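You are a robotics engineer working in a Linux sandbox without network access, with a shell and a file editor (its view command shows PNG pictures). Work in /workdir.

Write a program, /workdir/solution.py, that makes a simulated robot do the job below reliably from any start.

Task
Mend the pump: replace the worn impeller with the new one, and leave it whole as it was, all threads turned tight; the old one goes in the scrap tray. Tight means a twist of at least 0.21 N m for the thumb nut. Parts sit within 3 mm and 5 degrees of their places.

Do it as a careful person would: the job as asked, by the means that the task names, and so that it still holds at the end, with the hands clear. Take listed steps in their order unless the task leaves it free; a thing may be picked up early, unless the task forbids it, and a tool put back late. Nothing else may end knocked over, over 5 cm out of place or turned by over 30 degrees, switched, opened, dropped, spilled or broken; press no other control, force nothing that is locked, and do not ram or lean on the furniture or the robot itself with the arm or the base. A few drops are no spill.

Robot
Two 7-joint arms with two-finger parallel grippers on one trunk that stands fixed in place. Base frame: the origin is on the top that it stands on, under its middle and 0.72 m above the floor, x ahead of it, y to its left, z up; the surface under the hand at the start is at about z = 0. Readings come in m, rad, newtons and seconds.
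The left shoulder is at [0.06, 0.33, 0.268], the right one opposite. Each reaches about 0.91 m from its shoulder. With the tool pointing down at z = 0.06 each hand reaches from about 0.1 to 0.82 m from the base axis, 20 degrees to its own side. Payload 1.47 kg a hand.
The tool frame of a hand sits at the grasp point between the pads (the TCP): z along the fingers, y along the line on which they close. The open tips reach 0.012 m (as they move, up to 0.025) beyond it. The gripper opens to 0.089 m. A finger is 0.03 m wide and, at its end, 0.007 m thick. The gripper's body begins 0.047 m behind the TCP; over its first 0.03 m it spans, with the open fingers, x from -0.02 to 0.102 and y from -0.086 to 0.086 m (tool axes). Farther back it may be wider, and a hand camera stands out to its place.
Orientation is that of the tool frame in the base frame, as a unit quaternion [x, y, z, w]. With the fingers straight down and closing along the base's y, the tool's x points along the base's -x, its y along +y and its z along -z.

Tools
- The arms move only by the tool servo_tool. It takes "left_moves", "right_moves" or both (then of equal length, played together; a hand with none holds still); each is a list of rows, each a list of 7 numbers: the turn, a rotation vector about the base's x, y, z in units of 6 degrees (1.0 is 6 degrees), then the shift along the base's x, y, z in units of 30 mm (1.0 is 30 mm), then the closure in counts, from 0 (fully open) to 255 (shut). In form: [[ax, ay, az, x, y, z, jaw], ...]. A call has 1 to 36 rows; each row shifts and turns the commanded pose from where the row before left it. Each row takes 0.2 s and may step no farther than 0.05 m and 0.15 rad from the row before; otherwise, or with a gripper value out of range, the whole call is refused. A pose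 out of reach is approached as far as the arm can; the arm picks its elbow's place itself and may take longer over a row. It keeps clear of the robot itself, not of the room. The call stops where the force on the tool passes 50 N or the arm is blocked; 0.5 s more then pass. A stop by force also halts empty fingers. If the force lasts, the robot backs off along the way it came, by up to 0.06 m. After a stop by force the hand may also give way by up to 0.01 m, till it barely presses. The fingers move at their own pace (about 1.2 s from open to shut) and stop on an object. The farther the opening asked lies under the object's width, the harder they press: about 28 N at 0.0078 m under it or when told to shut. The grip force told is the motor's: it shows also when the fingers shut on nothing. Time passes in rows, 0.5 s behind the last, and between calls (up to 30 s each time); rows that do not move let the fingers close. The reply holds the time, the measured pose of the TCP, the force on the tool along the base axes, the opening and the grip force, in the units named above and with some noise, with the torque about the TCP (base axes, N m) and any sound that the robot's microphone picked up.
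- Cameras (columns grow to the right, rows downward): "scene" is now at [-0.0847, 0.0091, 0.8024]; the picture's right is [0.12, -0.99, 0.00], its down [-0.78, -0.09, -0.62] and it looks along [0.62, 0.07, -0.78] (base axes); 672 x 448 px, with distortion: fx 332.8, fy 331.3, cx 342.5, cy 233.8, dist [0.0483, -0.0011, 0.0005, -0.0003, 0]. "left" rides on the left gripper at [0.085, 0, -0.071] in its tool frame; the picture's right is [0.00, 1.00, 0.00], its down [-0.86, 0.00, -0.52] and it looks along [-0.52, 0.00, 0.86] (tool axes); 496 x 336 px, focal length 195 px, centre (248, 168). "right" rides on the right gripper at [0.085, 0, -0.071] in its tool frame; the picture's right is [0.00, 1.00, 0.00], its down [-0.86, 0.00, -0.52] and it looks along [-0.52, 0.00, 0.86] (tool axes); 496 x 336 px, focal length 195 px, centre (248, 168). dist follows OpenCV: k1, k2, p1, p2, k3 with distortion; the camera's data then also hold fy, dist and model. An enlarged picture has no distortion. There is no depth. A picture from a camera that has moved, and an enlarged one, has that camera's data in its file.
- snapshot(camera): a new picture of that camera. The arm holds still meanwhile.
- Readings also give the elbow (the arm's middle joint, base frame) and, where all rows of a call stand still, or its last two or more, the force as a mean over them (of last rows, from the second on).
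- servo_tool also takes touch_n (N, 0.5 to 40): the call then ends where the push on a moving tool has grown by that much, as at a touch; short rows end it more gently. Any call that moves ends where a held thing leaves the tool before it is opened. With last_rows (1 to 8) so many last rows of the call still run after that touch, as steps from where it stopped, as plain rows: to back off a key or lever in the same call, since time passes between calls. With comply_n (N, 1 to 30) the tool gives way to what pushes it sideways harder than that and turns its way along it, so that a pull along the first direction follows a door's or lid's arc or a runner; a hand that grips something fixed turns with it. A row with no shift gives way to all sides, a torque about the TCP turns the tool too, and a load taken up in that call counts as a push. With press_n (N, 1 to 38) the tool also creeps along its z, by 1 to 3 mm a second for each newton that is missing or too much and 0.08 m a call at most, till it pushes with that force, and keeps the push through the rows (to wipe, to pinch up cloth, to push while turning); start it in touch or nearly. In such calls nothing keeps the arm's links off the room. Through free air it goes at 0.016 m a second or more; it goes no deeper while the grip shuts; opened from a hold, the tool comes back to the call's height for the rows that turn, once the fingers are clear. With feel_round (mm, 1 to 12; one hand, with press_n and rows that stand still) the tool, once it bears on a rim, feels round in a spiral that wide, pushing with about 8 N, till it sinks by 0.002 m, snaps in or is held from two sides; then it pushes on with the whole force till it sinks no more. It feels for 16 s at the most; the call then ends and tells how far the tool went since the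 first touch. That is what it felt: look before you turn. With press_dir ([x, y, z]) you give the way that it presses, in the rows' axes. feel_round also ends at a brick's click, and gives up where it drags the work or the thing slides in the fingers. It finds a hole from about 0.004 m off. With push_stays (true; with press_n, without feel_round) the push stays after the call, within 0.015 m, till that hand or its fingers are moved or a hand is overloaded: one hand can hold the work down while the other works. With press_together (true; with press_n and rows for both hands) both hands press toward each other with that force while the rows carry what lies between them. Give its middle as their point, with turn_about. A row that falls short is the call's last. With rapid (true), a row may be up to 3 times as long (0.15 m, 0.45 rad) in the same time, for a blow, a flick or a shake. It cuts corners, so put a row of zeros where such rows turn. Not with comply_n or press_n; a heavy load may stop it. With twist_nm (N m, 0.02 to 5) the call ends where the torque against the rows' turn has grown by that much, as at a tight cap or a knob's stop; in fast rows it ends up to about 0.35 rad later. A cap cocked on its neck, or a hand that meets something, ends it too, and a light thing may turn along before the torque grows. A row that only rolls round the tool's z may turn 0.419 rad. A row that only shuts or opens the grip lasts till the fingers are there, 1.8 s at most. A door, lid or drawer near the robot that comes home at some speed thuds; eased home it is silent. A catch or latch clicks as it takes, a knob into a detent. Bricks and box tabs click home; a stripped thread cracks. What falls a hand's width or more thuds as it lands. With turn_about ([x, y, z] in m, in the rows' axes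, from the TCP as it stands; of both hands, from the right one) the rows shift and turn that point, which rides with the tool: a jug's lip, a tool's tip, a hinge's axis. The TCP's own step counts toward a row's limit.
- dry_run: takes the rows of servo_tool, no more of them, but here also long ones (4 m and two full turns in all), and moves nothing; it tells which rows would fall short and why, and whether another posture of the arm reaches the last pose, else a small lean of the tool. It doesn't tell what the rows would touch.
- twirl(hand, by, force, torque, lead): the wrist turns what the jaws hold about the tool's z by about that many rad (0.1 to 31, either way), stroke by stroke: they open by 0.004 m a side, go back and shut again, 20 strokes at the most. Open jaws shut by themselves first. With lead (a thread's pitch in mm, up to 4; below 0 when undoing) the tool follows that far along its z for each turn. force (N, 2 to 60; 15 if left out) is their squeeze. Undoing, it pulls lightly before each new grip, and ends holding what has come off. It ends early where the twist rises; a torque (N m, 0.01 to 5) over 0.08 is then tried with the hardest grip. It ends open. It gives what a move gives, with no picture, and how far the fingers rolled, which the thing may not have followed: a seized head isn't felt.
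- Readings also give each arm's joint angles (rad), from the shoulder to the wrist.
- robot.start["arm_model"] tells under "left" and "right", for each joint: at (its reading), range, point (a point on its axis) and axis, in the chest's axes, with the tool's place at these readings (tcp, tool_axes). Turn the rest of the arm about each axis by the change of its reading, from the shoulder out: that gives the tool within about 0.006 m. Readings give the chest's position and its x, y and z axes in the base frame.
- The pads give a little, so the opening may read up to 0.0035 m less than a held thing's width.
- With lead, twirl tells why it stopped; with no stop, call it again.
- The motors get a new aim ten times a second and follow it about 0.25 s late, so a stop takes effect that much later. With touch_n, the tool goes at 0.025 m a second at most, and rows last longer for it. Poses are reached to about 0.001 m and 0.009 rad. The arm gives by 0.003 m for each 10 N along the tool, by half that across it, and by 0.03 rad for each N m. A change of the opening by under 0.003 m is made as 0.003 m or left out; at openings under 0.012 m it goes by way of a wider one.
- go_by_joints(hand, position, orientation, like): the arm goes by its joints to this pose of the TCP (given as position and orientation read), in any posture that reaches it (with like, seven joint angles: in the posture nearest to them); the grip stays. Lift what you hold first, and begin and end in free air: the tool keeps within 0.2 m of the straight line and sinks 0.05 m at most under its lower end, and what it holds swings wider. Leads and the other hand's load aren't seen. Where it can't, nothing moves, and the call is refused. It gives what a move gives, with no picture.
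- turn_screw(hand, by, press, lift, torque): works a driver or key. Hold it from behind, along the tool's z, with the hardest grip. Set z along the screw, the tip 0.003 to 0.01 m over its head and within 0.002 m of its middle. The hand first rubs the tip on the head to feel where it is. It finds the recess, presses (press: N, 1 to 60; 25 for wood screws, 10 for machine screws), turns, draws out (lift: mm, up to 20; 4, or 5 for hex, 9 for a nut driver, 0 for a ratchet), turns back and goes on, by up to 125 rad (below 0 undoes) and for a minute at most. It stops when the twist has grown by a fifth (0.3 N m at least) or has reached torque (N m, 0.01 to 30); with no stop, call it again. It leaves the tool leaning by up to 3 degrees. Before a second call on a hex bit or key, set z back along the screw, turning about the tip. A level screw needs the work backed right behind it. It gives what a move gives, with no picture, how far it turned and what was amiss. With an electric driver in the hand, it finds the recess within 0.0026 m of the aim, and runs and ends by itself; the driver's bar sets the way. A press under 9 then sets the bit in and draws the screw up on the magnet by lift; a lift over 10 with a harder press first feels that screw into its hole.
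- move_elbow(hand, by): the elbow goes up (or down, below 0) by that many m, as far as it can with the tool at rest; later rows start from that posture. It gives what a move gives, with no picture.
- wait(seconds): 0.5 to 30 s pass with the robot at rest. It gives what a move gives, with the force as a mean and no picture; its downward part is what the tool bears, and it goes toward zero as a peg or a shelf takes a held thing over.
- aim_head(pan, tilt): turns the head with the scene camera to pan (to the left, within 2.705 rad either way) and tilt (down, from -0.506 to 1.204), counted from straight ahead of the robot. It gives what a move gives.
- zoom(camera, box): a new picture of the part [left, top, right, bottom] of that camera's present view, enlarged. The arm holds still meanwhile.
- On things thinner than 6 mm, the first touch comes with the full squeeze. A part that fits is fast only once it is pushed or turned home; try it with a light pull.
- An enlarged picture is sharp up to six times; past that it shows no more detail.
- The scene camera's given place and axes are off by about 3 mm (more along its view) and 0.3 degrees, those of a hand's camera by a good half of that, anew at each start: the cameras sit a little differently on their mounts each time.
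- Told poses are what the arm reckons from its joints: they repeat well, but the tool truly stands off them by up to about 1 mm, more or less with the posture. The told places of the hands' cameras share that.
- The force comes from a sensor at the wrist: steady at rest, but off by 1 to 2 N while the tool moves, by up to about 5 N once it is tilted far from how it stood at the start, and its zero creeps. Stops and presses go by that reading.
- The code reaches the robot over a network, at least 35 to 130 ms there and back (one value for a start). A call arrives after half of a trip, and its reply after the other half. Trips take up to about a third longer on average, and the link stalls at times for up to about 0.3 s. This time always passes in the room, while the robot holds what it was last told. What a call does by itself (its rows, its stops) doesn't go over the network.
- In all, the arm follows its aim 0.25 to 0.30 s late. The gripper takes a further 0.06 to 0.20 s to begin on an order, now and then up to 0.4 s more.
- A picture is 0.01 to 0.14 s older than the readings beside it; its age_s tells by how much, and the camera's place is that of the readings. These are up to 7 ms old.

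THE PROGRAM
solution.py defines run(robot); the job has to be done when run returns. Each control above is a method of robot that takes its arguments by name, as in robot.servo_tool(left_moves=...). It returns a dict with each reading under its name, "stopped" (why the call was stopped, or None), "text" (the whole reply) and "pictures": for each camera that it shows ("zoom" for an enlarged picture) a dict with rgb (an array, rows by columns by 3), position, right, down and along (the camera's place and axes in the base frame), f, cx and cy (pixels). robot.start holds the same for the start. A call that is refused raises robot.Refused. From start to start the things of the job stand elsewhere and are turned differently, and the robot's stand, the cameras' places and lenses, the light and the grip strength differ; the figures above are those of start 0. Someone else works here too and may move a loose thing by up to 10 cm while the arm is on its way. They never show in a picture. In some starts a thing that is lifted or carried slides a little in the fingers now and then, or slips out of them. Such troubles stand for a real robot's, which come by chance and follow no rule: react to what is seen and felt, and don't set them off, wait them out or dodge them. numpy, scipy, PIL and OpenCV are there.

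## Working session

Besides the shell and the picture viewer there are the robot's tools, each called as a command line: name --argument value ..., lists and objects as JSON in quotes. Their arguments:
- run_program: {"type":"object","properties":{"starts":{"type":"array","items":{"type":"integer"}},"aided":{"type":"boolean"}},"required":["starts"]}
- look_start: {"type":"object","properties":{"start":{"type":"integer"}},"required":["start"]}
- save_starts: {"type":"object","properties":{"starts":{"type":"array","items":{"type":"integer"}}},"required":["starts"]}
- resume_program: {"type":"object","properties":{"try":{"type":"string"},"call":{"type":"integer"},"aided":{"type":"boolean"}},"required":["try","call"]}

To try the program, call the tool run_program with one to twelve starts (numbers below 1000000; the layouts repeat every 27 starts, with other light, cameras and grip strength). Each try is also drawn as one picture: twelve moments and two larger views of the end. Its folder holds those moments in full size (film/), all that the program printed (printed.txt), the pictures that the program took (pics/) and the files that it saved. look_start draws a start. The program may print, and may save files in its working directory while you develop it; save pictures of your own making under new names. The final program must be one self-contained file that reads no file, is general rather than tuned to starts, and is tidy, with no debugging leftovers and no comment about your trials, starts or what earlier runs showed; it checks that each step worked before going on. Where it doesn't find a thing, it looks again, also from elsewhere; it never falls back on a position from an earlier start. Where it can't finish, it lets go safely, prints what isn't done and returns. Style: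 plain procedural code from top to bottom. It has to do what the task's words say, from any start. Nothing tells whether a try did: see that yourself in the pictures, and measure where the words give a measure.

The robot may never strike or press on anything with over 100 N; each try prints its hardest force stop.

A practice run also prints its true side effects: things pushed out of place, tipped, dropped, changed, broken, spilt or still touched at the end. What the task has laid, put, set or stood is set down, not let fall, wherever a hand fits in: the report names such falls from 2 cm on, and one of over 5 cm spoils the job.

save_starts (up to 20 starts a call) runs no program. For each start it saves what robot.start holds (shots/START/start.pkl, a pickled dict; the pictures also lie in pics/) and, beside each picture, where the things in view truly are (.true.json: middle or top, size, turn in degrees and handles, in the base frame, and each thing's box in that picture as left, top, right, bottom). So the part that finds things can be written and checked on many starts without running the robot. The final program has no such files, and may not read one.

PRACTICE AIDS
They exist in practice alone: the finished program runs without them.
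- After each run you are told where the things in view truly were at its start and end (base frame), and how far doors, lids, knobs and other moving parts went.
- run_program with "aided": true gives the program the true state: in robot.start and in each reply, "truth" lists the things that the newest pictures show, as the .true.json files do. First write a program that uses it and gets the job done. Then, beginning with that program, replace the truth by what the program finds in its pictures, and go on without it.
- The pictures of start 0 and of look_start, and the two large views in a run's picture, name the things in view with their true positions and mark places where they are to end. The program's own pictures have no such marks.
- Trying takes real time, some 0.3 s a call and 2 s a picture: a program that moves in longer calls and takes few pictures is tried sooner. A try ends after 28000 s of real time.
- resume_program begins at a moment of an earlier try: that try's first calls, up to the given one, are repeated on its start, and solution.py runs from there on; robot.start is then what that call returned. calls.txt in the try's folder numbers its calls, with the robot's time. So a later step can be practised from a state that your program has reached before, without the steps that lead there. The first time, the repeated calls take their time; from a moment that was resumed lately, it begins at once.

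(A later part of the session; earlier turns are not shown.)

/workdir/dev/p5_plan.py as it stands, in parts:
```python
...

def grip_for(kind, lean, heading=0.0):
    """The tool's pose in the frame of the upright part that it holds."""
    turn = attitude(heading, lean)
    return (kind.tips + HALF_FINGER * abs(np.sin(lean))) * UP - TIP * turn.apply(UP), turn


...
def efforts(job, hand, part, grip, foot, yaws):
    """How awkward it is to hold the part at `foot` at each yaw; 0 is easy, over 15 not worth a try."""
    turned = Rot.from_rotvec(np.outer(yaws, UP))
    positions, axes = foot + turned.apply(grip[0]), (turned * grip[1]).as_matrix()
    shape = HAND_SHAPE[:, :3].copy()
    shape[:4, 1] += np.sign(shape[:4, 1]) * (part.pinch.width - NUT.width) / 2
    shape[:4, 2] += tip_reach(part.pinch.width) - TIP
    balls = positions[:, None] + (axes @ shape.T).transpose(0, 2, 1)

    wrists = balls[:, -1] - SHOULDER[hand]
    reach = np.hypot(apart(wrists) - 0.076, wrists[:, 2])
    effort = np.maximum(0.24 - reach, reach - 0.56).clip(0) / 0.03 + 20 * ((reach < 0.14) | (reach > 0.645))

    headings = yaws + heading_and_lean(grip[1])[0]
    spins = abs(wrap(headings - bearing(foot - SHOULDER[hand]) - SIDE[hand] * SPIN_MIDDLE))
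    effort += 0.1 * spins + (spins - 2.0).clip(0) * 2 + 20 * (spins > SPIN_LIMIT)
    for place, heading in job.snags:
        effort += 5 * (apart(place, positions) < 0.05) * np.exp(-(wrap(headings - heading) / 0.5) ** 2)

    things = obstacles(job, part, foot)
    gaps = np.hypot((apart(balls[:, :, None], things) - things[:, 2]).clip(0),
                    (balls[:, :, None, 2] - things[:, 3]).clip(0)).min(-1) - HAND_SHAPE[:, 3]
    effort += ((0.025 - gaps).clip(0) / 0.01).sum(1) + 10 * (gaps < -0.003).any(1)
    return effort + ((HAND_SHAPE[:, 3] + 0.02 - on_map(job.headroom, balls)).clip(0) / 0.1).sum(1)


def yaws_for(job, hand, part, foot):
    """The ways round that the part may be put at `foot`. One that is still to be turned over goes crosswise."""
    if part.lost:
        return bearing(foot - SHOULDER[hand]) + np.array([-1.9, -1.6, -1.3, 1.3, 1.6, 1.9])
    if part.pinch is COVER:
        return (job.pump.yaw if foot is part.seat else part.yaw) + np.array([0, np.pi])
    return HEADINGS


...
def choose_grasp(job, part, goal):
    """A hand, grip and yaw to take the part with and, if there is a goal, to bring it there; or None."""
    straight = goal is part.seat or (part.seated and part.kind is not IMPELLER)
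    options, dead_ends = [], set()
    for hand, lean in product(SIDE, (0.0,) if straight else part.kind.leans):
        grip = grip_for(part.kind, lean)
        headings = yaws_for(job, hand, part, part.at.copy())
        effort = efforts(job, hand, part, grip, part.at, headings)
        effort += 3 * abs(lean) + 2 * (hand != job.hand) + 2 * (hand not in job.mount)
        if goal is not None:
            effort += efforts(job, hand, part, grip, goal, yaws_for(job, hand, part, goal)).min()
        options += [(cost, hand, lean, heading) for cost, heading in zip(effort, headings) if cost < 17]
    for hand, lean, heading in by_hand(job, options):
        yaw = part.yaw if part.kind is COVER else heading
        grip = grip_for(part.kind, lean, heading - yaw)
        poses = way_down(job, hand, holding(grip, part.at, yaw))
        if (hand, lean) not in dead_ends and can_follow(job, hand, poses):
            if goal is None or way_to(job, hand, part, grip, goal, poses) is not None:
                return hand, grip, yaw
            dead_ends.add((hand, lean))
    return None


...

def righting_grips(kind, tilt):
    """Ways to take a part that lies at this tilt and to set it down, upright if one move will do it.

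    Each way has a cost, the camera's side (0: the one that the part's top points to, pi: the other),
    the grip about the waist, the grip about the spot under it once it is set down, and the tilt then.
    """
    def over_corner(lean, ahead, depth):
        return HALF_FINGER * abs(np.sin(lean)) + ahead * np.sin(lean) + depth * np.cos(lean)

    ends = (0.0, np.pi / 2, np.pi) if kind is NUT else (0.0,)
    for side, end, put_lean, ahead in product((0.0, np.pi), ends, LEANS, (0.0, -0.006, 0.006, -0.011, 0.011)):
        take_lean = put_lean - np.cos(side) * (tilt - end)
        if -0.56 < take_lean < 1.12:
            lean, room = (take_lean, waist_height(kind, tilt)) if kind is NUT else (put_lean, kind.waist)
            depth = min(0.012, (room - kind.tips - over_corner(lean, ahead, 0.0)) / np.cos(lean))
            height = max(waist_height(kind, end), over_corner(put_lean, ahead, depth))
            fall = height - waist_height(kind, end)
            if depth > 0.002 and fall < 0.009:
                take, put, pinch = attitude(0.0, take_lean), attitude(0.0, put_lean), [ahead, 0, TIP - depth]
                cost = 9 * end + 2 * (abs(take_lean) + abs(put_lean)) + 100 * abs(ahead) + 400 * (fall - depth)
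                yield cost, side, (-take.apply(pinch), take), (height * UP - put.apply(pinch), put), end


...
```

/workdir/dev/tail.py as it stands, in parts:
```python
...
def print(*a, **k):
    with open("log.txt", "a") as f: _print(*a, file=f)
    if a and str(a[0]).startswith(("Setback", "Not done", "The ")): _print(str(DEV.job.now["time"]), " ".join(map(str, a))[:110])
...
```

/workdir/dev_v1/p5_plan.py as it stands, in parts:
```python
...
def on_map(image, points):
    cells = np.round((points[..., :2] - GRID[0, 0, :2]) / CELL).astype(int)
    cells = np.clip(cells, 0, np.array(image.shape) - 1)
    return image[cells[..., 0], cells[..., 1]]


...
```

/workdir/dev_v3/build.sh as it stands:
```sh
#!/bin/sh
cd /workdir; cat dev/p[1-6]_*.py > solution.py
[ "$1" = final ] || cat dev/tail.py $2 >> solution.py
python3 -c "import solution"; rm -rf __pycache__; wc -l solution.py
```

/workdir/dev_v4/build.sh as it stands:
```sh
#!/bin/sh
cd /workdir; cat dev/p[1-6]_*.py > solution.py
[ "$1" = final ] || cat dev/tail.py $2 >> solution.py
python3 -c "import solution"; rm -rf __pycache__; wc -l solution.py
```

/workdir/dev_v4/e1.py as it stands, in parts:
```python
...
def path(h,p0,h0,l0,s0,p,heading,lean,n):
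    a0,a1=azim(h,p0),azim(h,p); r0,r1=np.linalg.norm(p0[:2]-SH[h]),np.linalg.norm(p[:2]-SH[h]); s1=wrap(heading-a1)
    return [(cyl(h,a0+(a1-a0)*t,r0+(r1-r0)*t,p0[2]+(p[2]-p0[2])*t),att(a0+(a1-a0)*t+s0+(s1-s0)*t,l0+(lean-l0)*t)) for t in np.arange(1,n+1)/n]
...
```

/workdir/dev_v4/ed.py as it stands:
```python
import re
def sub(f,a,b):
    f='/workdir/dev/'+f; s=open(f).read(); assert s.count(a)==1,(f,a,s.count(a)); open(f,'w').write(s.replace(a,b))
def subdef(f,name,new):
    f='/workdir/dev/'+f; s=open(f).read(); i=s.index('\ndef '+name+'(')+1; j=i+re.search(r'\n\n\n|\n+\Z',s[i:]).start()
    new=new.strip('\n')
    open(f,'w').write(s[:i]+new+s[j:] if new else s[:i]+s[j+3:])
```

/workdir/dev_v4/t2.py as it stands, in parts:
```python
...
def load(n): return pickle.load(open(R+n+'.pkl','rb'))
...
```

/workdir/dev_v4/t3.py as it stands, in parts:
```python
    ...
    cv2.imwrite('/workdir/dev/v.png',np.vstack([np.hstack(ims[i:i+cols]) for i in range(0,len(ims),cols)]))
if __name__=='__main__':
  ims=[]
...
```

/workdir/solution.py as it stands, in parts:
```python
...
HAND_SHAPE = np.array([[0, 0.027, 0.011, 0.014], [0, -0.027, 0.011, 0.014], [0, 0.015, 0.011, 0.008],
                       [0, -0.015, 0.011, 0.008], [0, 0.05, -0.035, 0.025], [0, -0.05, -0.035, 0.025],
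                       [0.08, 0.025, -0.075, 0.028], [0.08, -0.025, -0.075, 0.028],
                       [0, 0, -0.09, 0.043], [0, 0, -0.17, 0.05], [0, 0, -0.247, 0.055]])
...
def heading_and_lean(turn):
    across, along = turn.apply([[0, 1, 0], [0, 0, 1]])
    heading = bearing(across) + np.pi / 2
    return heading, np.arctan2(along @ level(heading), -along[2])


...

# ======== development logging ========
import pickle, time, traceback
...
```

```bash
cd /workdir; grep -B8 -A22 "Setback" runs/036_start221/log.txt | cut -c1-210; echo ======; grep -B7 -A3 "Setback: the fingers\|Setback: stopped\|fell short$" runs/036_start2{40,30,23}/log.txt | cut -c10-260
```

```text
[ 248.0 #152]    stop {'touch_n': 8}  [443.6, -216.8, 112.6] [-3.0, 2.5, 1.0] -0.04 0.0281 
[ 259.6 #158]    stop {'touch_n': 8}  [443.3, -216.7, 113.6] [0.6, 1.2, 0.4] 0.02 0.0281 
[ 284.9 #171]    stop {'touch_n': 4}  [535.5, -235.3, 28.0] [-0.4, 0.0, 0.6] 0.0 0.0276 
[ 288.4 #173]   let_go ('thumb nut', [536.4, -234.8, 0.0])
[ 288.4 #173] == set_aside pump cover dry runs 27
[ 288.4 #174]   choose_grasp ('pump cover', ('right', [-0.78, -0.0]))
[ 291.7 #176]   look pump cover v010 at [395.6, -169.6, 72.0] moved [-0.0, -0.2] share 0.88 
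[ 311.1 #190]    stop {} stopped in row 8 (right hand): the held thing left the tool; the commanded pose is now the measured one [438.9, -58.4, 157.6] [0.0, -0.2, 0.2] 0.0 0.0081 
Setback: the pump cover slipped out of the fingers
[ 316.9 #197]   snapshot right v011
[ 316.9 #197]   spot_part ('pump cover', 0.85, [516.9, 40.6, 0.0])
[ 316.9 #198]   choose_grasp ('pump cover', ('right', [1.31, -0.0]))
[ 324.2 #200]    elbow right [240.1, -248.1, 490.0] -> [219.0, -223.1, 496.1] 1.2s None
[ 324.2 #201]   look pump cover v012 at [514.6, 40.7, 0.0] moved [-2.3, 0.1] share 0.24 
[ 330.8 #204]   snapshot right v013
[ 330.8 #204]   spot_part ('pump cover', 0.62, [311.9, -62.4, 0.0])
[ 340.2 #210]   lying pump cover ['v014', 'v015'] cpu 5 ([516.1, 40.3, 38.0], 'tilt 179 share 0.97', '')
[ 345.8 #212]   choose_righting ('right', 'heading 1.18 leans 0.75 -1.17 end 0.00')
[ 349.4 #214]   look pump cover v016 at [515.4, 40.4, 36.0] moved [-1.1, -0.2] share 0.75 
[ 388.3 #229]    stop {'touch_n': 4}  [481.3, 24.5, 148.8] [-0.8, 1.4, -0.5] -0.02 0.026 
[ 399.6 #232]   let_go ('pump cover', [372.2, 217.3, 3.3])
[ 407.8 #236]   snapshot right v017
[ 407.8 #236]   spot_part ('pump cover', 0.93, [478.0, 41.0, 0.0])
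[ 407.8 #237]   choose_grasp ('pump cover', ('right', [2.15, 0.0]))
[ 415.9 #239]    elbow right [223.1, -259.0, 506.0] -> [206.0, -240.9, 511.1] 1.1s None
[ 415.9 #240]   look pump cover v018 at [476.6, 40.1, 0.0] moved [-1.4, -0.9] share 0.95 
[ 443.1 #256]    stop {'touch_n': 4}  [475.9, 34.9, 38.8] [0.0, 0.2, 0.1] 0.0 0.038 
[ 446.6 #258]   let_go ('pump cover', [475.8, 35.0, -0.2])
[ 446.6 #258] == scrap worn impeller dry runs 43
[ 447.6 #261]   choose_grasp ('worn impeller', ('right', [0.79, 0.0]))
[ 451.0 #263]   look worn impeller v019 at [395.3, -170.1, 52.0] moved [-0.4, -0.7] share 0.92 
======
start240/log.txt-[ 609.6 #342]    stop {'touch_n': 4}  [187.4, 72.6, 43.5] [-0.2, 0.3, -0.6] 0.02 0.038 
start240/log.txt-[ 613.0 #344]   let_go ('pump cover', [189.3, 65.6, 0.1])
start240/log.txt-[ 620.2 #348]   snapshot right v021
start240/log.txt-[ 620.2 #348]   spot_part ('pump cover', 1.04, [189.3, 65.6, 0.0])
start240/log.txt-[ 622.1 #349]    elbow right [-14.1, -287.8, 553.0] -> [3.9, -304.1, 559.0] 1.9s None
start240/log.txt-[ 622.1 #350]   choose_grasp ('pump cover', ('right', [2.93, -0.0]))
start240/log.txt-[ 629.1 #353]   look pump cover v022 at [188.8, 65.2, 0.0] moved [-0.6, -0.4] share 0.95 
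start240/log.txt:Setback: the fingers missed the pump cover
start240/log.txt-[ 648.5 #366]   choose_grasp ('pump cover', ('right', [2.96, -0.0]))
start240/log.txt-[ 650.7 #369]   look pump cover v023 at [173.4, 83.6, 0.0] moved [-15.4, 18.4] share 0.21 
start240/log.txt-[ 660.7 #374]   snapshot right v024

start240/log.txt-[1069.8 #596] == refit thumb nut dry runs 90
start240/log.txt-[1069.8 #598]   choose_grasp ('thumb nut', ('right', [2.88, 0.0]))
start240/log.txt-[1075.1 #601]   look thumb nut v041 at [308.7, 107.3, 0.0] moved [13.4, -3.0] share 0.00 
start240/log.txt-[1084.9 #606]   snapshot right v042
start240/log.txt-[1095.5 #614]   lying thumb nut ['v043', 'v044'] cpu 4 ([324.0, 69.4, 14.2], 'tilt 90 share 0.64', '')
start240/log.txt-[1100.7 #616]   choose_righting ('right', 'heading 2.05 leans 1.07 -0.50 end 0.00')
start240/log.txt-[1103.6 #617]    stop {} stopped in row 12 (right hand): the arm was blocked; the commanded pose is now the measured one [332.2, 61.6, 185.9] [-0.8, 0.6, -2.0] -0.04 0.0889 the right wrist leant on something, up to 44 N hardest press 
start240/log.txt:Setback: stopped in row 12 (right hand): the arm was blocked; the commanded pose is now the measured one
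start240/log.txt-[1104.4 #618]    note {} None [332.3, 61.8, 186.6] [-0.8, 0.6, -2.0] -0.03 0.0889 hardest press of base, trunk or arm so far: 40 N
start240/log.txt-[1105.5 #620]    note {'touch_n': 15} None [332.0, 61.8, 189.0] [-0.5, 0.7, -2.1] 0.0 0.0889 hardest press of base, trunk or arm so far: 40 N
start240/log.txt-[1112.1 #622]    note {} None [398.3, 9.6, 350.0] [-0.6, 0.5, -2.0] -0.01 0.0889 hardest press of base, trunk or arm so far: 40 N

start240/log.txt-[1122.6 #630]    note {} None [242.1, 105.7, 351.0] [-0.2, 0.5, -2.0] 0.0 0.0889 hardest press of base, trunk or arm so far: 40 N
start240/log.txt-[1122.6 #631]   lying thumb nut ['v046', 'v047'] cpu 4 ([322.7, 68.3, 15.1], 'tilt 89 share 0.71', '')
start240/log.txt-[1128.0 #633]   choose_righting ('right', 'heading -1.14 leans -0.50 1.07 end 0.00')
start240/log.txt-[1135.5 #634]    note {} None [331.1, 49.8, 98.9] [-0.6, 0.7, -1.7] 0.0 0.0889 hardest press of base, trunk or arm so far: 40 N
start240/log.txt-[1136.3 #636]   look thumb nut v048 at [321.8, 68.1, 14.0] moved [-0.9, -0.2] share 0.97 
start240/log.txt-[1138.1 #637]    note {} None [331.2, 50.2, 99.4] [-0.6, 0.8, -1.7] 0.01 0.0395 hardest press of base, trunk or arm so far: 40 N
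start240/log.txt-[1140.8 #638]    stop {'touch_n': 6}  [341.4, 32.6, 74.8] [-0.5, 0.4, -2.1] -0.02 0.0395 hardest press of base, trunk or arm so far: 40 N
start240/log.txt:Setback: the fingers met something on the way to the thumb nut
start240/log.txt-[1142.0 #639]    note {} None [341.3, 32.6, 74.7] [-0.6, 0.4, -2.0] -0.02 0.0498 hardest press of base, trunk or arm so far: 40 N
start240/log.txt-[1146.7 #641]    note {'touch_n': 15} None [341.3, 33.4, 148.3] [-0.4, 0.5, -2.0] 0.0 0.0498 hardest press of base, trunk or arm so far: 40 N
start240/log.txt-[1150.4 #644]    note {} None [396.9, 8.1, 349.6] [-0.5, 0.4, -2.1] 0.0 0.0885 hardest press of base, trunk or arm so far: 40 N

start230/log.txt-[  71.3 #47]   look pump v006 at [290.9, -275.8, 72.0] moved [1.6, -0.5] share 0.93 
start230/log.txt-[  71.3 #47]   look pump v007 at [289.0, -272.7, 72.0] moved [-0.3, 2.5] share 0.92 
start230/log.txt-[  71.3 #47]   calibrated [1.4, 0.8, 0.5, -2.2, 1.6, 0.7] at [288.9, -274.9, 72.0] yaw -45.08 share 0.92
start230/log.txt-[  71.3 #47] == set_aside thumb nut dry runs 13
start230/log.txt-[  71.3 #48]   choose_grasp ('thumb nut', ('left', [4.71, -0.0]))
start230/log.txt-[  77.2 #50]   look thumb nut v008 at [337.0, -323.0, 80.0] moved [0.0, 0.0] share 1.00 
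start230/log.txt-[  79.9 #52]    note {'touch_n': 6} None [335.7, -321.2, 176.6] [-0.1, 0.0, 0.1] 0.0 0.04 left hand out of reach, approached as far as the arm can: row 1 (row 1: the arm is stretched; short by 0.004 m and 0.0 rad)
start230/log.txt:Setback: the left hand fell short
start230/log.txt-[  93.3 #59]   choose_grasp ('thumb nut', ('right', [0.26, 0.0]))
start230/log.txt-[ 101.3 #61]    elbow right [-30.9, -110.9, 448.1] -> [-72.1, -301.1, 533.1] 1.6s None
start230/log.txt-[ 101.3 #62]   look thumb nut v009 at [337.2, -323.7, 80.0] moved [0.2, -0.6] share 1.00 

start230/log.txt-[ 524.7 #312]    stop {'touch_n': 4}  [290.0, -275.6, 115.4] [0.2, 0.0, 0.2] 0.01 0.038 
start230/log.txt-[ 524.7 #312]   push_on ('pump cover', 'off seat', [0.2, 0.0, 0.2], [0.2, 0.0, 0.2])
start230/log.txt-[ 528.1 #314]   let_go ('pump cover', [289.5, -275.2, 72.2])
start230/log.txt-[ 530.8 #317]   seated? v023 [289.7, -275.6, 72.0] share 0.90
start230/log.txt-[ 530.8 #317] == refit thumb nut dry runs 52
start230/log.txt-[ 530.8 #319]   choose_grasp ('thumb nut', ('right', [0.26, 0.0]))
start230/log.txt-[ 535.9 #321]   look thumb nut v024 at [429.4, -354.0, 0.0] moved [-1.4, 0.9] share 1.00 
start230/log.txt:Setback: the fingers missed the thumb nut
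start230/log.txt-[ 555.7 #334]   choose_grasp ('thumb nut', ('right', [0.26, 0.0]))
start230/log.txt-[ 558.2 #336]   look thumb nut v025 at [410.2, -336.3, 0.0] moved [-19.2, 17.7] share 0.07 
start230/log.txt-[ 564.3 #339]   snapshot right v026

start223/log.txt-[ 526.7 #323]   push_on ('pump cover', 'off seat', [0.2, 0.0, -0.0], [-0.1, -0.5, 0.7])
start223/log.txt-[ 530.1 #325]   let_go ('pump cover', [311.3, 255.1, 72.0])
start223/log.txt-[ 532.7 #328]   seated? v021 [310.6, 255.7, 72.3] share 0.90
start223/log.txt-[ 532.7 #328] == refit thumb nut dry runs 57
start223/log.txt-[ 542.3 #333]   choose_grasp ('thumb nut', ('left', [0.52, 0.0]))
start223/log.txt-[ 552.4 #336]    elbow left [71.9, 129.9, 487.9] -> [106.1, 254.0, 551.7] 1.4s None
start223/log.txt-[ 552.4 #337]   look thumb nut v022 at [459.5, 200.3, 0.0] moved [-0.7, 0.8] share 1.00 
start223/log.txt:Setback: the fingers missed the thumb nut
start223/log.txt-[ 573.2 #349]    elbow left [76.2, 258.0, 555.9] -> [83.9, 285.0, 561.1] 1.1s None
start223/log.txt-[ 573.2 #351]   choose_grasp ('thumb nut', ('left', [0.52, 0.0]))
start223/log.txt-[ 575.7 #354]   look thumb nut v023 at [465.6, 203.1, 0.0] moved [6.2, 2.8] share 0.00 
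```

```bash
cd /workdir; python3 - <<'E'
import json,glob
f=sorted(glob.glob('shots/24/pics/*scene*.true.json'))
print(f)
t=json.load(open(f[0]))
for x in (t['things'] if isinstance(t,dict) else t): print(x)
E
grep -n "61[5-9] \|62[0-2] " runs/036_start240/calls.txt; sed -n '/1095.5/,/1200/p' runs/036_start240/log.txt | cut -c1-200 | head -60
```

```text
['shots/24/pics/000_scene.true.json']
{'name': 'new impeller', 'centre': [0.262, 0.405, 0.02], 'size': [0.072, 0.072, 0.04], 'yaw': -11.0, 'tilt': 0, 'foot_top_z': [0.0, 0.04]}
{'name': 'pump cover', 'centre': [0.24, 0.255, 0.09], 'size': [0.162, 0.106, 0.036], 'yaw': -135.0, 'tilt': 0, 'foot_top_z': [0.072, 0.108], 'box': [314, 231, 357, 283]}
{'name': 'thumb nut', 'centre': [0.288, 0.303, 0.089], 'size': [0.028, 0.028, 0.018], 'yaw': -135.0, 'tilt': 0, 'foot_top_z': [0.08, 0.098], 'box': [324, 221, 334, 234]}
{'name': 'thumb nut', 'centre': [0.192, 0.207, 0.089], 'size': [0.028, 0.028, 0.018], 'yaw': -135.0, 'tilt': 0, 'foot_top_z': [0.08, 0.098], 'box': [337, 268, 349, 281]}
{'name': 'worn impeller', 'centre': [0.24, 0.255, 0.072], 'size': [0.072, 0.072, 0.04], 'yaw': -135.0, 'tilt': 0, 'foot_top_z': [0.052, 0.092], 'box': [331, 246, 340, 252]}
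{'name': 'scrap', 'top': [0.481, 0.325, 0.004], 'size': [0.136, 0.136], 'yaw': -135.0}
{'name': 'leaflet', 'centre': [0.505, 0.085, 0.133], 'size': [0.42, 0.193, 0.265], 'yaw': -135.0, 'tilt': 0, 'foot_top_z': [0.0, 0.265], 'box': [379, 93, 539, 297]}
{'name': 'scrap tray', 'centre': [0.481, 0.325, 0.018], 'size': [0.15, 0.15, 0.035], 'yaw': -135.0, 'tilt': 0, 'foot_top_z': [0.0, 0.035], 'box': [328, 167, 387, 218]}
615:615 1100.7 s move_elbow
616:616 1100.8 s dry_run
617:617 1103.6 s servo_tool
618:618 1104.4 s servo_tool
619:619 1104.5 s dry_run
620:620 1105.5 s servo_tool
621:621 1105.5 s dry_run
622:622 1112.1 s servo_tool
[1095.5 #614]   lying thumb nut ['v043', 'v044'] cpu 4 ([324.0, 69.4, 14.2], 'tilt 90 share 0.64', '')
[1100.7 #616]   choose_righting ('right', 'heading 2.05 leans 1.07 -0.50 end 0.00')
[1103.6 #617]    stop {} stopped in row 12 (right hand): the arm was blocked; the commanded pose is now the measured one [332.2, 61.6, 185.9] [-0.8, 0.6, -2.0] -0.04 0.0889 the right wrist leant on so
Setback: stopped in row 12 (right hand): the arm was blocked; the commanded pose is now the measured one
[1104.4 #618]    note {} None [332.3, 61.8, 186.6] [-0.8, 0.6, -2.0] -0.03 0.0889 hardest press of base, trunk or arm so far: 40 N
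[1105.5 #620]    note {'touch_n': 15} None [332.0, 61.8, 189.0] [-0.5, 0.7, -2.1] 0.0 0.0889 hardest press of base, trunk or arm so far: 40 N
[1112.1 #622]    note {} None [398.3, 9.6, 350.0] [-0.6, 0.5, -2.0] -0.01 0.0889 hardest press of base, trunk or arm so far: 40 N
[1112.1 #623]   snapshot right v045
[1113.4 #624]    elbow right [32.0, -200.0, 533.9] -> [80.9, -275.0, 560.0] 1.3s None
[1114.6 #626]    note {} None [397.5, 1.4, 350.0] [-0.7, 0.6, -1.9] 0.02 0.0889 hardest press of base, trunk or arm so far: 40 N
[1122.6 #630]    note {} None [242.1, 105.7, 351.0] [-0.2, 0.5, -2.0] 0.0 0.0889 hardest press of base, trunk or arm so far: 40 N
[1122.6 #631]   lying thumb nut ['v046', 'v047'] cpu 4 ([322.7, 68.3, 15.1], 'tilt 89 share 0.71', '')
[1128.0 #633]   choose_righting ('right', 'heading -1.14 leans -0.50 1.07 end 0.00')
[1135.5 #634]    note {} None [331.1, 49.8, 98.9] [-0.6, 0.7, -1.7] 0.0 0.0889 hardest press of base, trunk or arm so far: 40 N
[1136.3 #636]   look thumb nut v048 at [321.8, 68.1, 14.0] moved [-0.9, -0.2] share 0.97 
[1138.1 #637]    note {} None [331.2, 50.2, 99.4] [-0.6, 0.8, -1.7] 0.01 0.0395 hardest press of base, trunk or arm so far: 40 N
[1140.8 #638]    stop {'touch_n': 6}  [341.4, 32.6, 74.8] [-0.5, 0.4, -2.1] -0.02 0.0395 hardest press of base, trunk or arm so far: 40 N
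Setback: the fingers met something on the way to the thumb nut
[1142.0 #639]    note {} None [341.3, 32.6, 74.7] [-0.6, 0.4, -2.0] -0.02 0.0498 hardest press of base, trunk or arm so far: 40 N
[1146.7 #641]    note {'touch_n': 15} None [341.3, 33.4, 148.3] [-0.4, 0.5, -2.0] 0.0 0.0498 hardest press of base, trunk or arm so far: 40 N
[1150.4 #644]    note {} None [396.9, 8.1, 349.6] [-0.5, 0.4, -2.1] 0.0 0.0885 hardest press of base, trunk or arm so far: 40 N
[1150.4 #645]   snapshot right v049
[1152.6 #648]    note {} None [398.5, -0.9, 349.8] [-0.3, 0.5, -1.7] 0.01 0.0885 hardest press of base, trunk or arm so far: 40 N
[1160.6 #652]    note {} None [242.9, 106.0, 350.5] [-0.4, 0.1, -1.7] 0.01 0.0885 hardest press of base, trunk or arm so far: 40 N
[1160.6 #653]   lying thumb nut ['v050', 'v051'] cpu 6 ([321.8, 68.2, 14.4], 'tilt 90 share 0.64', '')
[1167.3 #655]   choose_righting ('right', 'heading 2.05 leans 1.07 -0.50 end 0.00')
[1170.7 #656]    note {} None [333.1, 47.4, 97.0] [-0.1, 0.2, -1.9] 0.02 0.0885 the right wrist leant on something, up to 11 N hardest press of base, trunk or arm so far: 40 N
[1172.0 #657]    elbow right [208.1, -304.2, 525.1] -> [186.0, -266.9, 530.0] 1.3s None
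[1172.0 #658]   look thumb nut v052 at [322.9, 67.6, 14.0] moved [1.0, -0.6] share 0.93 
[1173.5 #659]    note {} None [332.9, 47.7, 97.8] [-0.2, 0.4, -2.3] 0.01 0.0403 hardest press of base, trunk or arm so far: 40 N
[1177.3 #660]    note {'touch_n': 6} None [352.5, 12.5, 48.0] [-0.3, 0.4, -1.9] 0.02 0.0403 the right wrist leant on something, up to 12 N hardest press of base, trunk or arm so far: 40 N
[1178.1 #661]    note {} None [351.6, 11.7, 48.9] [-0.4, 0.4, -1.8] 0.01 0.0403 hardest press of base, trunk or arm so far: 40 N
[1178.9 #662]    note {} None [351.7, 11.7, 49.0] [-0.2, 0.3, -2.1] 0.02 0.0403 the right wrist leant on something, up to 8 N hardest press of base, trunk or arm so far: 40 N
[1181.9 #663]    note {'touch_n': 6} None [334.2, 48.6, 27.0] [-0.4, 0.5, -2.0] 0.01 0.0403 the right wrist leant on something, up to 7 N hardest press of base, trunk or arm so far: 40 N
[1182.7 #664]    note {} None [333.5, 46.7, 26.9] [-0.4, 0.5, -2.3] 0.0 0.0403 hardest press of base, trunk or arm so far: 40 N
[1184.1 #665]    note {} None [333.5, 46.5, 26.9] [-0.3, 0.3, -2.2] 0.01 0.0281 hardest press of base, trunk or arm so far: 40 N
[1185.1 #666]    note {'touch_n': 8} None [332.6, 47.0, 35.1] [-0.2, 0.5, -2.2] 0.02 0.0281 hardest press of base, trunk or arm so far: 40 N
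[1193.0 #668]    note {'touch_n': 15} None [333.2, 47.1, 175.0] [-0.2, 0.5, -2.3] 0.01 0.0281 hardest press of base, trunk or arm so far: 40 N
[1194.0 #669]    note {'touch_n': 15} None [333.2, 47.1, 182.7] [-0.2, 0.5, -2.0] 0.02 0.0281 hardest press of base, trunk or arm so far: 40 N
[1199.2 #671]    note {} None [253.4, 102.5, 79.5] [-0.6, 0.6, -1.8] -0.04 0.0281 hardest press of base, trunk or arm so far: 40 N
[1202.7 #673]    note {'touch_n': 4} None [253.4, 103.4, 41.6] [-0.6, 0.4, -2.0] -0.02 0.0281 hardest press of base, trunk or arm so far: 40 N
[1205.0 #674]    stop {'touch_n': 4}  [252.9, 104.1, 29.2] [-0.4, 0.1, -1.4] 0.0 0.0281 hardest press of base, trunk or arm so far: 40 N
[1206.0 #675]    note {} None [252.9, 104.1, 29.1] [-0.2, 0.2, -1.9] 0.0 0.0399 hardest press of base, trunk or arm so far: 40 N
[1208.3 #676]    note {'touch_n': 8} None [253.2, 103.6, 59.6] [-0.6, 0.5, -2.1] -0.04 0.0399 hardest press of base, trunk or arm so far: 40 N
[1208.3 #676]   let_go ('thumb nut', [264.1, 110.6, -0.0])
[1217.0 #679]    note {} None [327.1, 73.5, 350.0] [-0.2, 0.5, -1.9] 0.01 0.0889 hardest press of base, trunk or arm so far: 40 N
[1219.4 #680]    note {} None [347.2, 62.7, 349.7] [-0.2, 0.3, -2.1] 0.01 0.0889 hardest press of base, trunk or arm so far: 40 N
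[1219.4 #681]   snapshot right v053
[1220.7 #683]    note {} None [346.3, 62.0, 349.8] [-0.2, 0.7, -2.1] 0.01 0.0889 hardest press of base, trunk or arm so far: 40 N
[1227.8 #686]    note {} None [169.4, 142.8, 350.1] [0.2, 0.7, -1.7] 0.0 0.0889 hardest press of base, trunk or arm so far: 40 N
[1227.8 #687]   lying thumb nut ['v054', 'v055'] cpu 7 ([262.3, 110.6, 1.2], 'tilt 1 share 1.00', '')
[1235.7 #690]   choose_grasp ('thumb nut', ('right', [0.52, 0.0]))
[1241.0 #691]    note {} None [262.2, 111.6, 97.3] [-0.2, 0.7, -1.9] 0.02 0.0889 hardest press of base, trunk or arm so far: 40 N
[1241.0 #692]   look thumb nut v056 at [262.3, 110.8, 0.0] moved [0.1, 0.1] share 1.00 
[1242.7 #693]    note {} None [262.2, 111.5, 96.8] [-0.3, 0.6, -1.9] 0.02 0.0395 hardest press of base, trunk or arm so far: 40 N
[1244.7 #694]    note {'touch_n': 6} None [262.2, 110.5, 73.2] [-0.4, 0.9, -2.1] 0.01 0.0395 hardest press of base, trunk or arm so far: 40 N
[1245.5 #695]    note {} None [262.6, 110.6, 72.0] [-0.1, 0.8, -2.1] 0.01 0.0395 hardest press of base, trunk or arm so far: 40 N
[1248.5 #696]    note {'touch_n': 6} None [262.7, 111.1, 27.4] [-0.1, 1.0, -1.6] 0.03 0.0395 hardest press of base, trunk or arm so far: 40 N
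[1249.3 #697]    note {} None [261.9, 110.6, 26.5] [-0.1, 0.6, -1.9] 0.01 0.0395 hardest press of base, trunk or arm so far: 40 N
[1250.7 #698]    note {} None [261.8, 110.8, 26.7] [-0.2, 0.5, -1.8] 0.02 0.0277 hardest press of base, trunk or arm so far: 40 N
```

View /workdir/runs/036_start240/film.png

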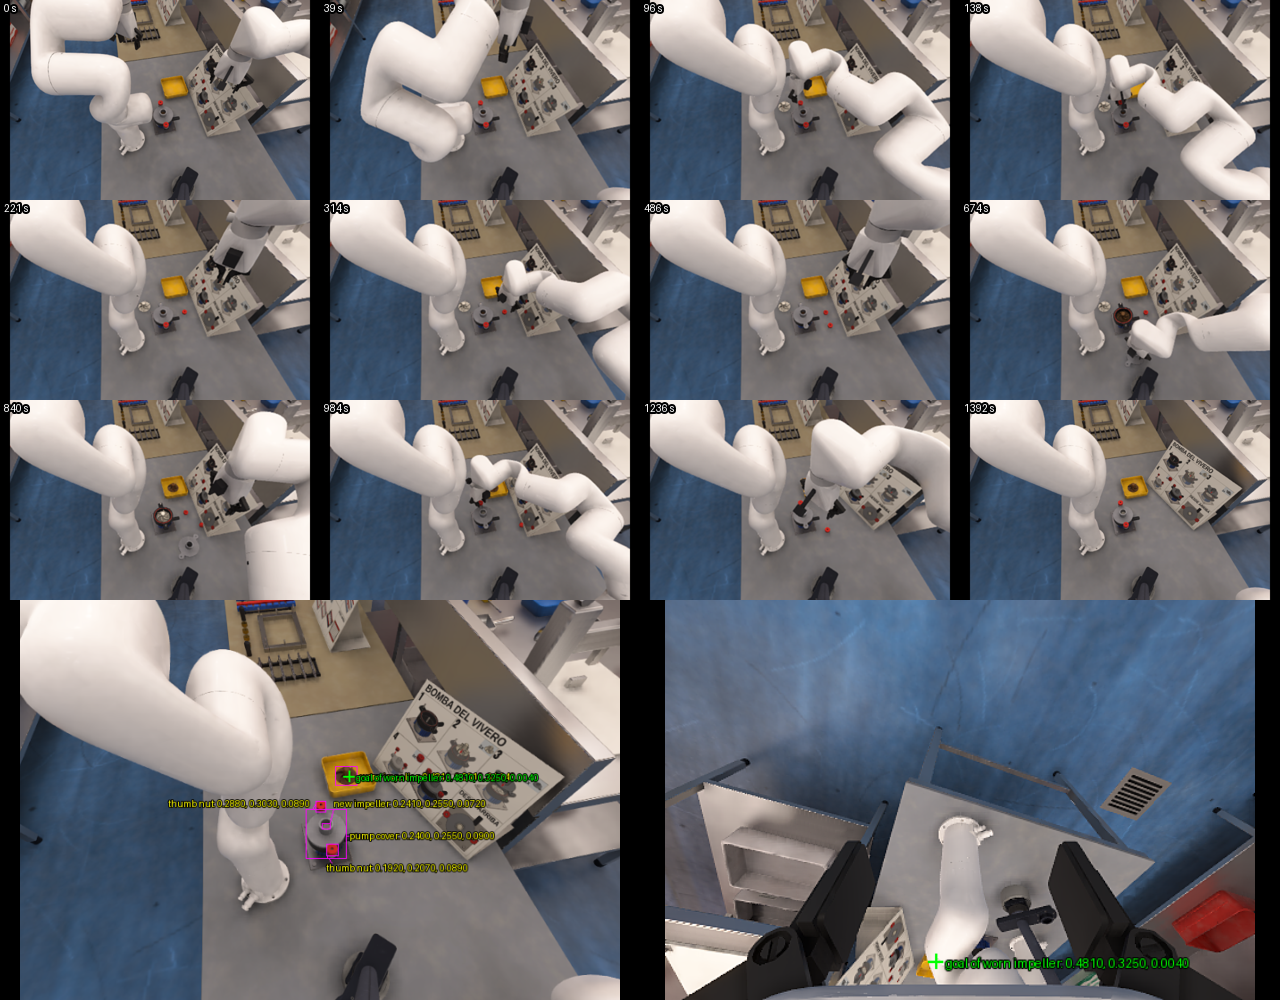

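```bash
cd /workdir; python3 - <<'E'
import sys; sys.path.insert(0,'/workdir/dev')
from ed import *
sub('p5_plan.py','''    return effort + ((HAND_SHAPE[:, 3] + 0.02 - on_map(job.headroom, balls)).clip(0) / 0.1).sum(1)
''','''    off_bench = (HAND_SHAPE[:, 3] + 0.02 - on_map(job.headroom, balls)).clip(0).sum(1)
    return effort + off_bench * (10 + 100 * np.sin(heading_and_lean(grip[1])[1]) ** 4)
''')
E
dev/build.sh; cat > dev/t10.py <<'E'
import sys, glob, pickle
sys.path.insert(0,'/workdir'); sys.dont_write_bytecode=True
src=open('/workdir/solution.py').read().split('# ======== development')[0]
N={}; exec(src,N); O={}; exec(src.replace('10 + 100 * np.sin','10 + 0 * np.sin'),O)
import numpy as np
from types import SimpleNamespace
def load(M,f):
    job=SimpleNamespace(**pickle.load(open(f,'rb')))
    for p in job.parts: p.kind=M['NUT'] if 'nut' in p.name else M['COVER'] if 'cover' in p.name else M['IMPELLER']; p.pinch=p.kind
    return job
if __name__=='__main__':
  seen=set()
  for d in sorted(glob.glob('runs/0[23][1-9]_start*')):
    fs=sorted(glob.glob(d+'/job_*.pkl'),key=lambda f:int(f.split('_')[-1][:-4]))
    lay=int(d.split('start')[1])%27
    if len(fs)<9 or lay in seen: continue
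    out=[]
    for M in (O,N):
        try: job=load(M,fs[-5]); p=job.new
        except Exception as e: break
        if p.seated: job=load(M,fs[-6]); p=job.new
        o=[(round(float((M['efforts'](job,h,p,M['grip_for'](p.kind,l),p.at,M['HEADINGS'])+3*abs(l)).min()),1),h,l) for h in M['SIDE'] for l in p.kind.leans]
        out.append(sorted(o)[:3])
    else: seen.add(lay); print(lay,*out)
  for M in (O,N):
    job=load(M,'runs/036_start240/job_596.pkl'); p=[n for n in job.nuts if not n.seated][-1]; p.lost=True; job.snags=[]
    for h in M['SIDE']:
        o=[(round(float(c+M['efforts'](job,h,p,take,np.array([.324,.069,.014]),np.array([2.05+side]))[0]),1),round(side,1),round(M['heading_and_lean'](take[1])[1],2),round(end,2)) for c,side,take,put,end in M['righting_grips'](p.kind,np.pi/2)]
        print(h,sorted(o)[:8])
E
python3 dev/t10.py
```

```text
1721 solution.py
1 [(0.0, 'right', 0.0), (0.1, 'left', 0.0), (0.8, 'left', 0.26)] [(0.0, 'right', 0.0), (0.1, 'left', 0.0), (0.8, 'left', 0.26)]
3 [(0.1, 'left', 0.0), (0.2, 'right', 0.0), (0.8, 'left', 0.26)] [(0.1, 'left', 0.0), (0.2, 'right', 0.0), (0.8, 'left', 0.26)]
6 [(0.8, 'left', 0.26), (1.7, 'left', 0.0), (2.1, 'left', 0.52)] [(0.8, 'left', 0.26), (1.7, 'left', 0.0), (2.1, 'left', 0.52)]
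8 [(0.2, 'left', 0.0), (0.9, 'right', 0.0), (1.0, 'left', -0.3)] [(0.2, 'left', 0.0), (0.9, 'right', 0.0), (1.0, 'left', -0.3)]
10 [(0.8, 'left', 0.26), (1.6, 'left', -0.3), (1.6, 'left', 0.52)] [(0.8, 'left', 0.26), (1.6, 'left', -0.3), (1.6, 'left', 0.52)]
11 [(0.1, 'right', 0.0), (0.9, 'right', 0.26), (1.0, 'right', -0.3)] [(0.1, 'right', 0.0), (0.9, 'right', 0.26), (1.0, 'right', -0.3)]
14 [(0.0, 'right', 0.0), (0.8, 'right', 0.26), (0.9, 'right', -0.3)] [(0.0, 'right', 0.0), (0.8, 'right', 0.26), (0.9, 'right', -0.3)]
18 [(0.0, 'left', 0.0), (0.8, 'left', 0.26), (0.9, 'right', 0.26)] [(0.0, 'left', 0.0), (0.8, 'left', 0.26), (0.9, 'right', 0.26)]
20 [(0.9, 'right', -0.3), (1.0, 'right', 0.0), (1.2, 'right', 0.26)] [(0.9, 'right', -0.3), (1.0, 'right', 0.0), (1.2, 'right', 0.26)]
22 [(0.0, 'left', 0.0), (0.8, 'left', 0.26), (0.9, 'left', -0.3)] [(0.0, 'left', 0.0), (0.8, 'left', 0.26), (0.9, 'left', -0.3)]
26 [(0.0, 'left', 0.0), (0.8, 'left', 0.26), (0.8, 'right', 0.26)] [(0.0, 'left', 0.0), (0.8, 'left', 0.26), (0.8, 'right', 0.26)]
0 [(0.3, 'left', 0.0), (0.8, 'left', 0.26), (1.1, 'left', -0.3)] [(0.3, 'left', 0.0), (0.8, 'left', 0.26), (1.1, 'left', -0.3)]
2 [(0.2, 'right', 0.0), (0.9, 'right', 0.26), (1.1, 'right', -0.3)] [(0.2, 'right', 0.0), (0.9, 'right', 0.26), (1.1, 'right', -0.3)]
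4 [(0.1, 'left', 0.0), (0.9, 'left', -0.3), (0.9, 'left', 0.26)] [(0.1, 'left', 0.0), (0.9, 'left', -0.3), (0.9, 'left', 0.26)]
5 [(0.0, 'right', 0.0), (0.8, 'right', 0.26), (1.0, 'right', -0.3)] [(0.0, 'right', 0.0), (0.8, 'right', 0.26), (1.0, 'right', -0.3)]
7 [(4.3, 'right', 0.52), (4.3, 'right', 0.75), (5.2, 'right', -0.3)] [(4.3, 'right', 0.75), (4.4, 'right', 0.52), (5.3, 'right', -0.3)]
9 [(0.0, 'left', 0.0), (0.7, 'right', 0.0), (0.8, 'left', 0.26)] [(0.0, 'left', 0.0), (0.7, 'right', 0.0), (0.8, 'left', 0.26)]
12 [(0.0, 'left', 0.0), (0.8, 'left', 0.26), (1.0, 'left', -0.3)] [(0.0, 'left', 0.0), (0.8, 'left', 0.26), (1.0, 'left', -0.3)]
13 [(0.1, 'right', 0.0), (1.0, 'right', -0.3), (1.3, 'right', 0.26)] [(0.1, 'right', 0.0), (1.0, 'right', -0.3), (1.3, 'right', 0.26)]
16 [(0.0, 'left', 0.0), (0.0, 'right', 0.0), (0.8, 'right', 0.26)] [(0.0, 'left', 0.0), (0.0, 'right', 0.0), (0.8, 'right', 0.26)]
17 [(0.0, 'right', 0.0), (0.1, 'left', 0.0), (0.8, 'left', 0.26)] [(0.0, 'right', 0.0), (0.1, 'left', 0.0), (0.8, 'left', 0.26)]
19 [(1.1, 'left', 0.26), (1.4, 'left', -0.3), (1.5, 'left', 0.0)] [(1.1, 'left', 0.26), (1.4, 'left', -0.3), (1.5, 'left', 0.0)]
15 [(0.0, 'right', 0.0), (0.8, 'right', 0.26), (0.9, 'right', -0.3)] [(0.0, 'right', 0.0), (0.8, 'right', 0.26), (0.9, 'right', -0.3)]
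21 [(0.1, 'right', 0.0), (0.9, 'left', 0.26), (1.0, 'right', -0.3)] [(0.1, 'right', 0.0), (0.9, 'left', 0.26), (1.0, 'right', -0.3)]
23 [(0.1, 'left', 0.0), (0.8, 'left', 0.26), (1.0, 'left', -0.3)] [(0.1, 'left', 0.0), (0.8, 'left', 0.26), (1.0, 'left', -0.3)]
25 [(0.0, 'left', 0.0), (0.8, 'left', 0.26), (0.8, 'right', 0.26)] [(0.0, 'left', 0.0), (0.8, 'left', 0.26), (0.8, 'right', 0.26)]
24 [(1.8, 'left', -0.3), (2.3, 'left', 0.52), (2.7, 'left', 0.75)] [(1.8, 'left', -0.3), (2.5, 'left', 0.52), (2.8, 'right', 0.52)]
left [(13.0, 3.1, np.float64(0.0), 1.57), (13.0, 3.1, np.float64(0.0), 1.57), (13.2, 3.1, np.float64(0.0), 1.57), (14.0, 3.1, np.float64(0.0), 1.57), (14.0, 3.1, np.float64(0.26), 1.57), (14.3, 3.1, np.float64(0.26), 1.57), (14.5, 3.1, np.float64(0.26), 1.57), (14.9, 3.1, np.float64(0.0), 1.57)]
right [(6.1, 0.0, np.float64(-0.5), 0.0), (7.4, 0.0, np.float64(-0.5), 0.0), (12.1, 0.0, np.float64(0.0), 1.57), (12.1, 0.0, np.float64(0.0), 1.57), (12.3, 0.0, np.float64(0.0), 1.57), (13.1, 0.0, np.float64(-0.26), 1.57), (13.1, 0.0, np.float64(0.0), 1.57), (13.3, 0.0, np.float64(-0.26), 1.57)]
left [(13.0, 3.1, np.float64(0.0), 1.57), (13.0, 3.1, np.float64(0.0), 1.57), (13.2, 3.1, np.float64(0.0), 1.57), (14.0, 3.1, np.float64(0.0), 1.57), (14.1, 3.1, np.float64(0.26), 1.57), (14.4, 3.1, np.float64(0.26), 1.57), (14.7, 3.1, np.float64(0.26), 1.57), (14.9, 3.1, np.float64(0.0), 1.57)]
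right [(6.4, 0.0, np.float64(-0.5), 0.0), (7.6, 0.0, np.float64(-0.5), 0.0), (12.1, 0.0, np.float64(0.0), 1.57), (12.1, 0.0, np.float64(0.0), 1.57), (12.3, 0.0, np.float64(0.0), 1.57), (13.1, 0.0, np.float64(-0.26), 1.57), (13.1, 0.0, np.float64(0.0), 1.57), (13.4, 0.0, np.float64(-0.26), 1.57)]
```

```bash
cd /workdir; sed -i 's/np.array(\[2.05+side\])/np.array([-1.09+side])/' dev/t10.py; python3 dev/t10.py | tail -4 | sed 's/np.float64//g'; python3 - <<'E'
import pickle,numpy as np,cv2
j=pickle.load(open('/workdir/runs/036_start240/job_596.pkl','rb'))
h=j['headroom']; b=j['bare']
im=np.stack([b*120,(h>0)*120+np.clip(h*600,0,130),np.zeros_like(h)],-1).astype(np.uint8)
def px(x,y): return (int((y+0.85)/0.005),int((x+0.2)/0.005))
for p in [(0.324,0.069),(0.425,-0.126)]: cv2.circle(im,px(*p),2,(0,0,255),-1)
c=np.array([0.505,0.085]);u=np.array([1,1])/2**.5;v=np.array([1,-1])/2**.5
cv2.polylines(im,[np.array([px(*(c+a*.21*u+b*.097*v)) for a,b in((1,1),(1,-1),(-1,-1),(-1,1))])],True,(255,255,255))
cv2.imwrite('/workdir/dev/v.png',cv2.resize(im[::-1,::-1],None,fx=3,fy=3,interpolation=0))
E
```

```text
left [(7.2, 0.0, (-0.5), 0.0), (7.7, 0.0, (-0.5), 0.0), (13.0, 0.0, (0.0), 1.57), (13.0, 0.0, (0.0), 1.57), (13.2, 0.0, (0.0), 1.57), (14.0, 0.0, (0.0), 1.57), (14.0, 0.0, (0.26), 1.57), (14.3, 0.0, (0.26), 1.57)]
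right [(7.3, 3.1, (1.07), 0.0), (8.2, 0.0, (-0.5), 0.0), (8.7, 0.0, (-0.5), 0.0), (12.1, 3.1, (0.0), 1.57), (12.1, 3.1, (0.0), 1.57), (12.3, 3.1, (0.0), 1.57), (13.1, 3.1, (-0.26), 1.57), (13.1, 3.1, (0.0), 1.57)]
left [(9.6, 0.0, (-0.5), 0.0), (10.3, 0.0, (-0.5), 0.0), (13.0, 0.0, (0.0), 1.57), (13.0, 0.0, (0.0), 1.57), (13.2, 0.0, (0.0), 1.57), (14.0, 0.0, (0.0), 1.57), (14.1, 0.0, (0.26), 1.57), (14.4, 0.0, (0.26), 1.57)]
right [(10.5, 0.0, (-0.5), 0.0), (11.3, 0.0, (-0.5), 0.0), (12.1, 3.1, (0.0), 1.57), (12.1, 3.1, (0.0), 1.57), (12.3, 3.1, (0.0), 1.57), (13.1, 3.1, (-0.26), 1.57), (13.1, 3.1, (0.0), 1.57), (13.4, 3.1, (-0.26), 1.57)]
```

View /workdir/dev/v.png

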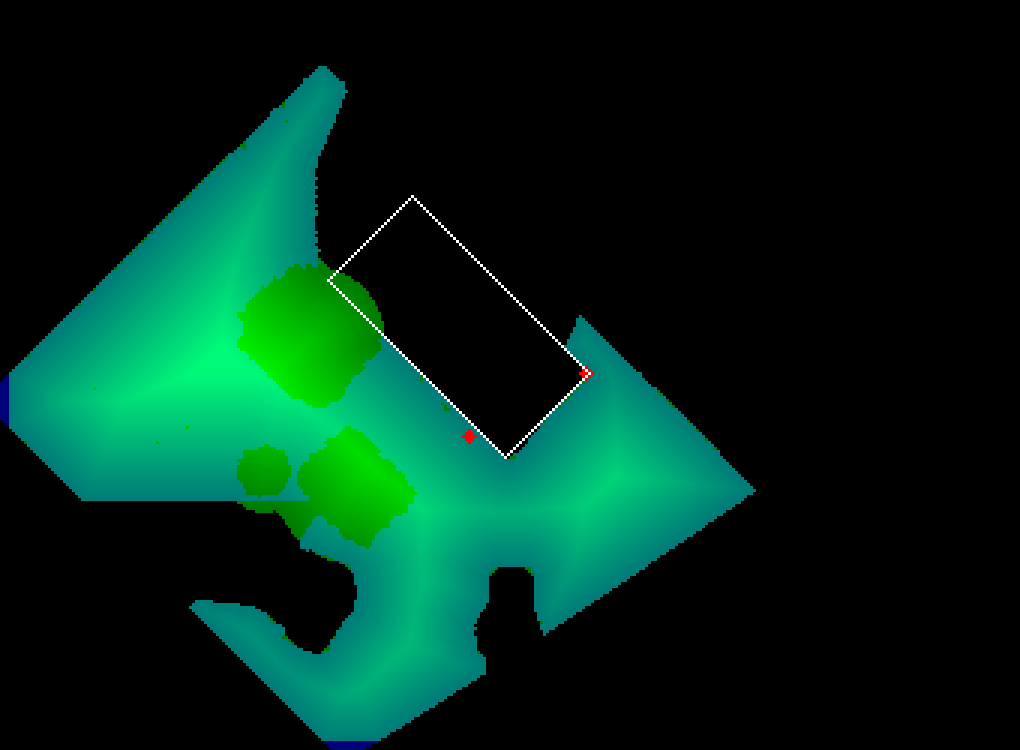

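```bash
cd /workdir; awk 'length>120{print FILENAME": "FNR": "$0}' dev/p[1-6]_*.py; cat dev/e6.py
```

```text
dev/p4_find.py: 234:     rings = [fit.at + fit.turn.apply([x, 0, z]) - radius * np.sin(tilt_of(fit.turn)) * UP for x, z, radius, _ in kind.rings]
dev/p5_plan.py: 27:         things += [(nut.seat, radius, top) for nut in job.nuts for radius, top in ((0.018, COVER.seat), (0.003, STUD_TOP))]
dev/p5_plan.py: 199:         return [(part.pinch.point * [end, 1, 1], np.array([bearing(ear)]), np.pi - np.arcsin(ear[2])) for end, ear in ears]
dev/p6_steps.py: 237:         part.seated = standing and apart(part.at, part.seat) < 0.004 and kind.seat - 0.006 < part.at[2] < kind.rest + 0.004
dev/p6_steps.py: 315:     """Let the part down from the pose `over`, pushing harder only once it is well on its pin. Tells whether it got on."""

_persist2, _travel, _play = persist, travel, play
DEV.armed, DEV.now, DEV.rng = False, False, None
def persist(job, step, *a):
    if a:
        DEV.rng = DEV.rng or np.random.default_rng(int(abs(job.pump.at[0]) * 1e7) % 10000)
        DEV.armed = DEV.rng.random() < (P_NUT if a[0].kind is NUT else P_HEAVY)
    return _persist2(job, step, *a)
def travel(job, hand, goal):
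    DEV.now = bool(job.held and DEV.armed)
    return _travel(job, hand, goal)
def play(job, hand, rows, **guards):
    if DEV.now:
        DEV.now = DEV.armed = False
        part = job.held
        k = min(int(DEV.rng.integers(0, len(rows))), 35); n = len(rows)
        rows = [list(r) for r in rows[:k + 1]]
        rows[-1][6] = jaw_rows(job, hand, part.kind.width + 0.012)[0][6]
        try: return _play(job, hand, rows)
        finally:
            call(job, "wait", seconds=1.5); call(job, "snapshot", camera=hand)
            x = true_of(part, tool_pose(job, hand)[0]); p = tool_pose(job, hand)[0]
            log("DROPPED", part.name, f"row {k}/{n} at", mm(p), "from pump", round(apart(p, job.pump.at) * 1000), "->", x and (x["centre"], "tilt", x["tilt"], "from pump", round(apart(x["centre"], job.pump.at) * 1000)))
    return _play(job, hand, rows, **guards)
```

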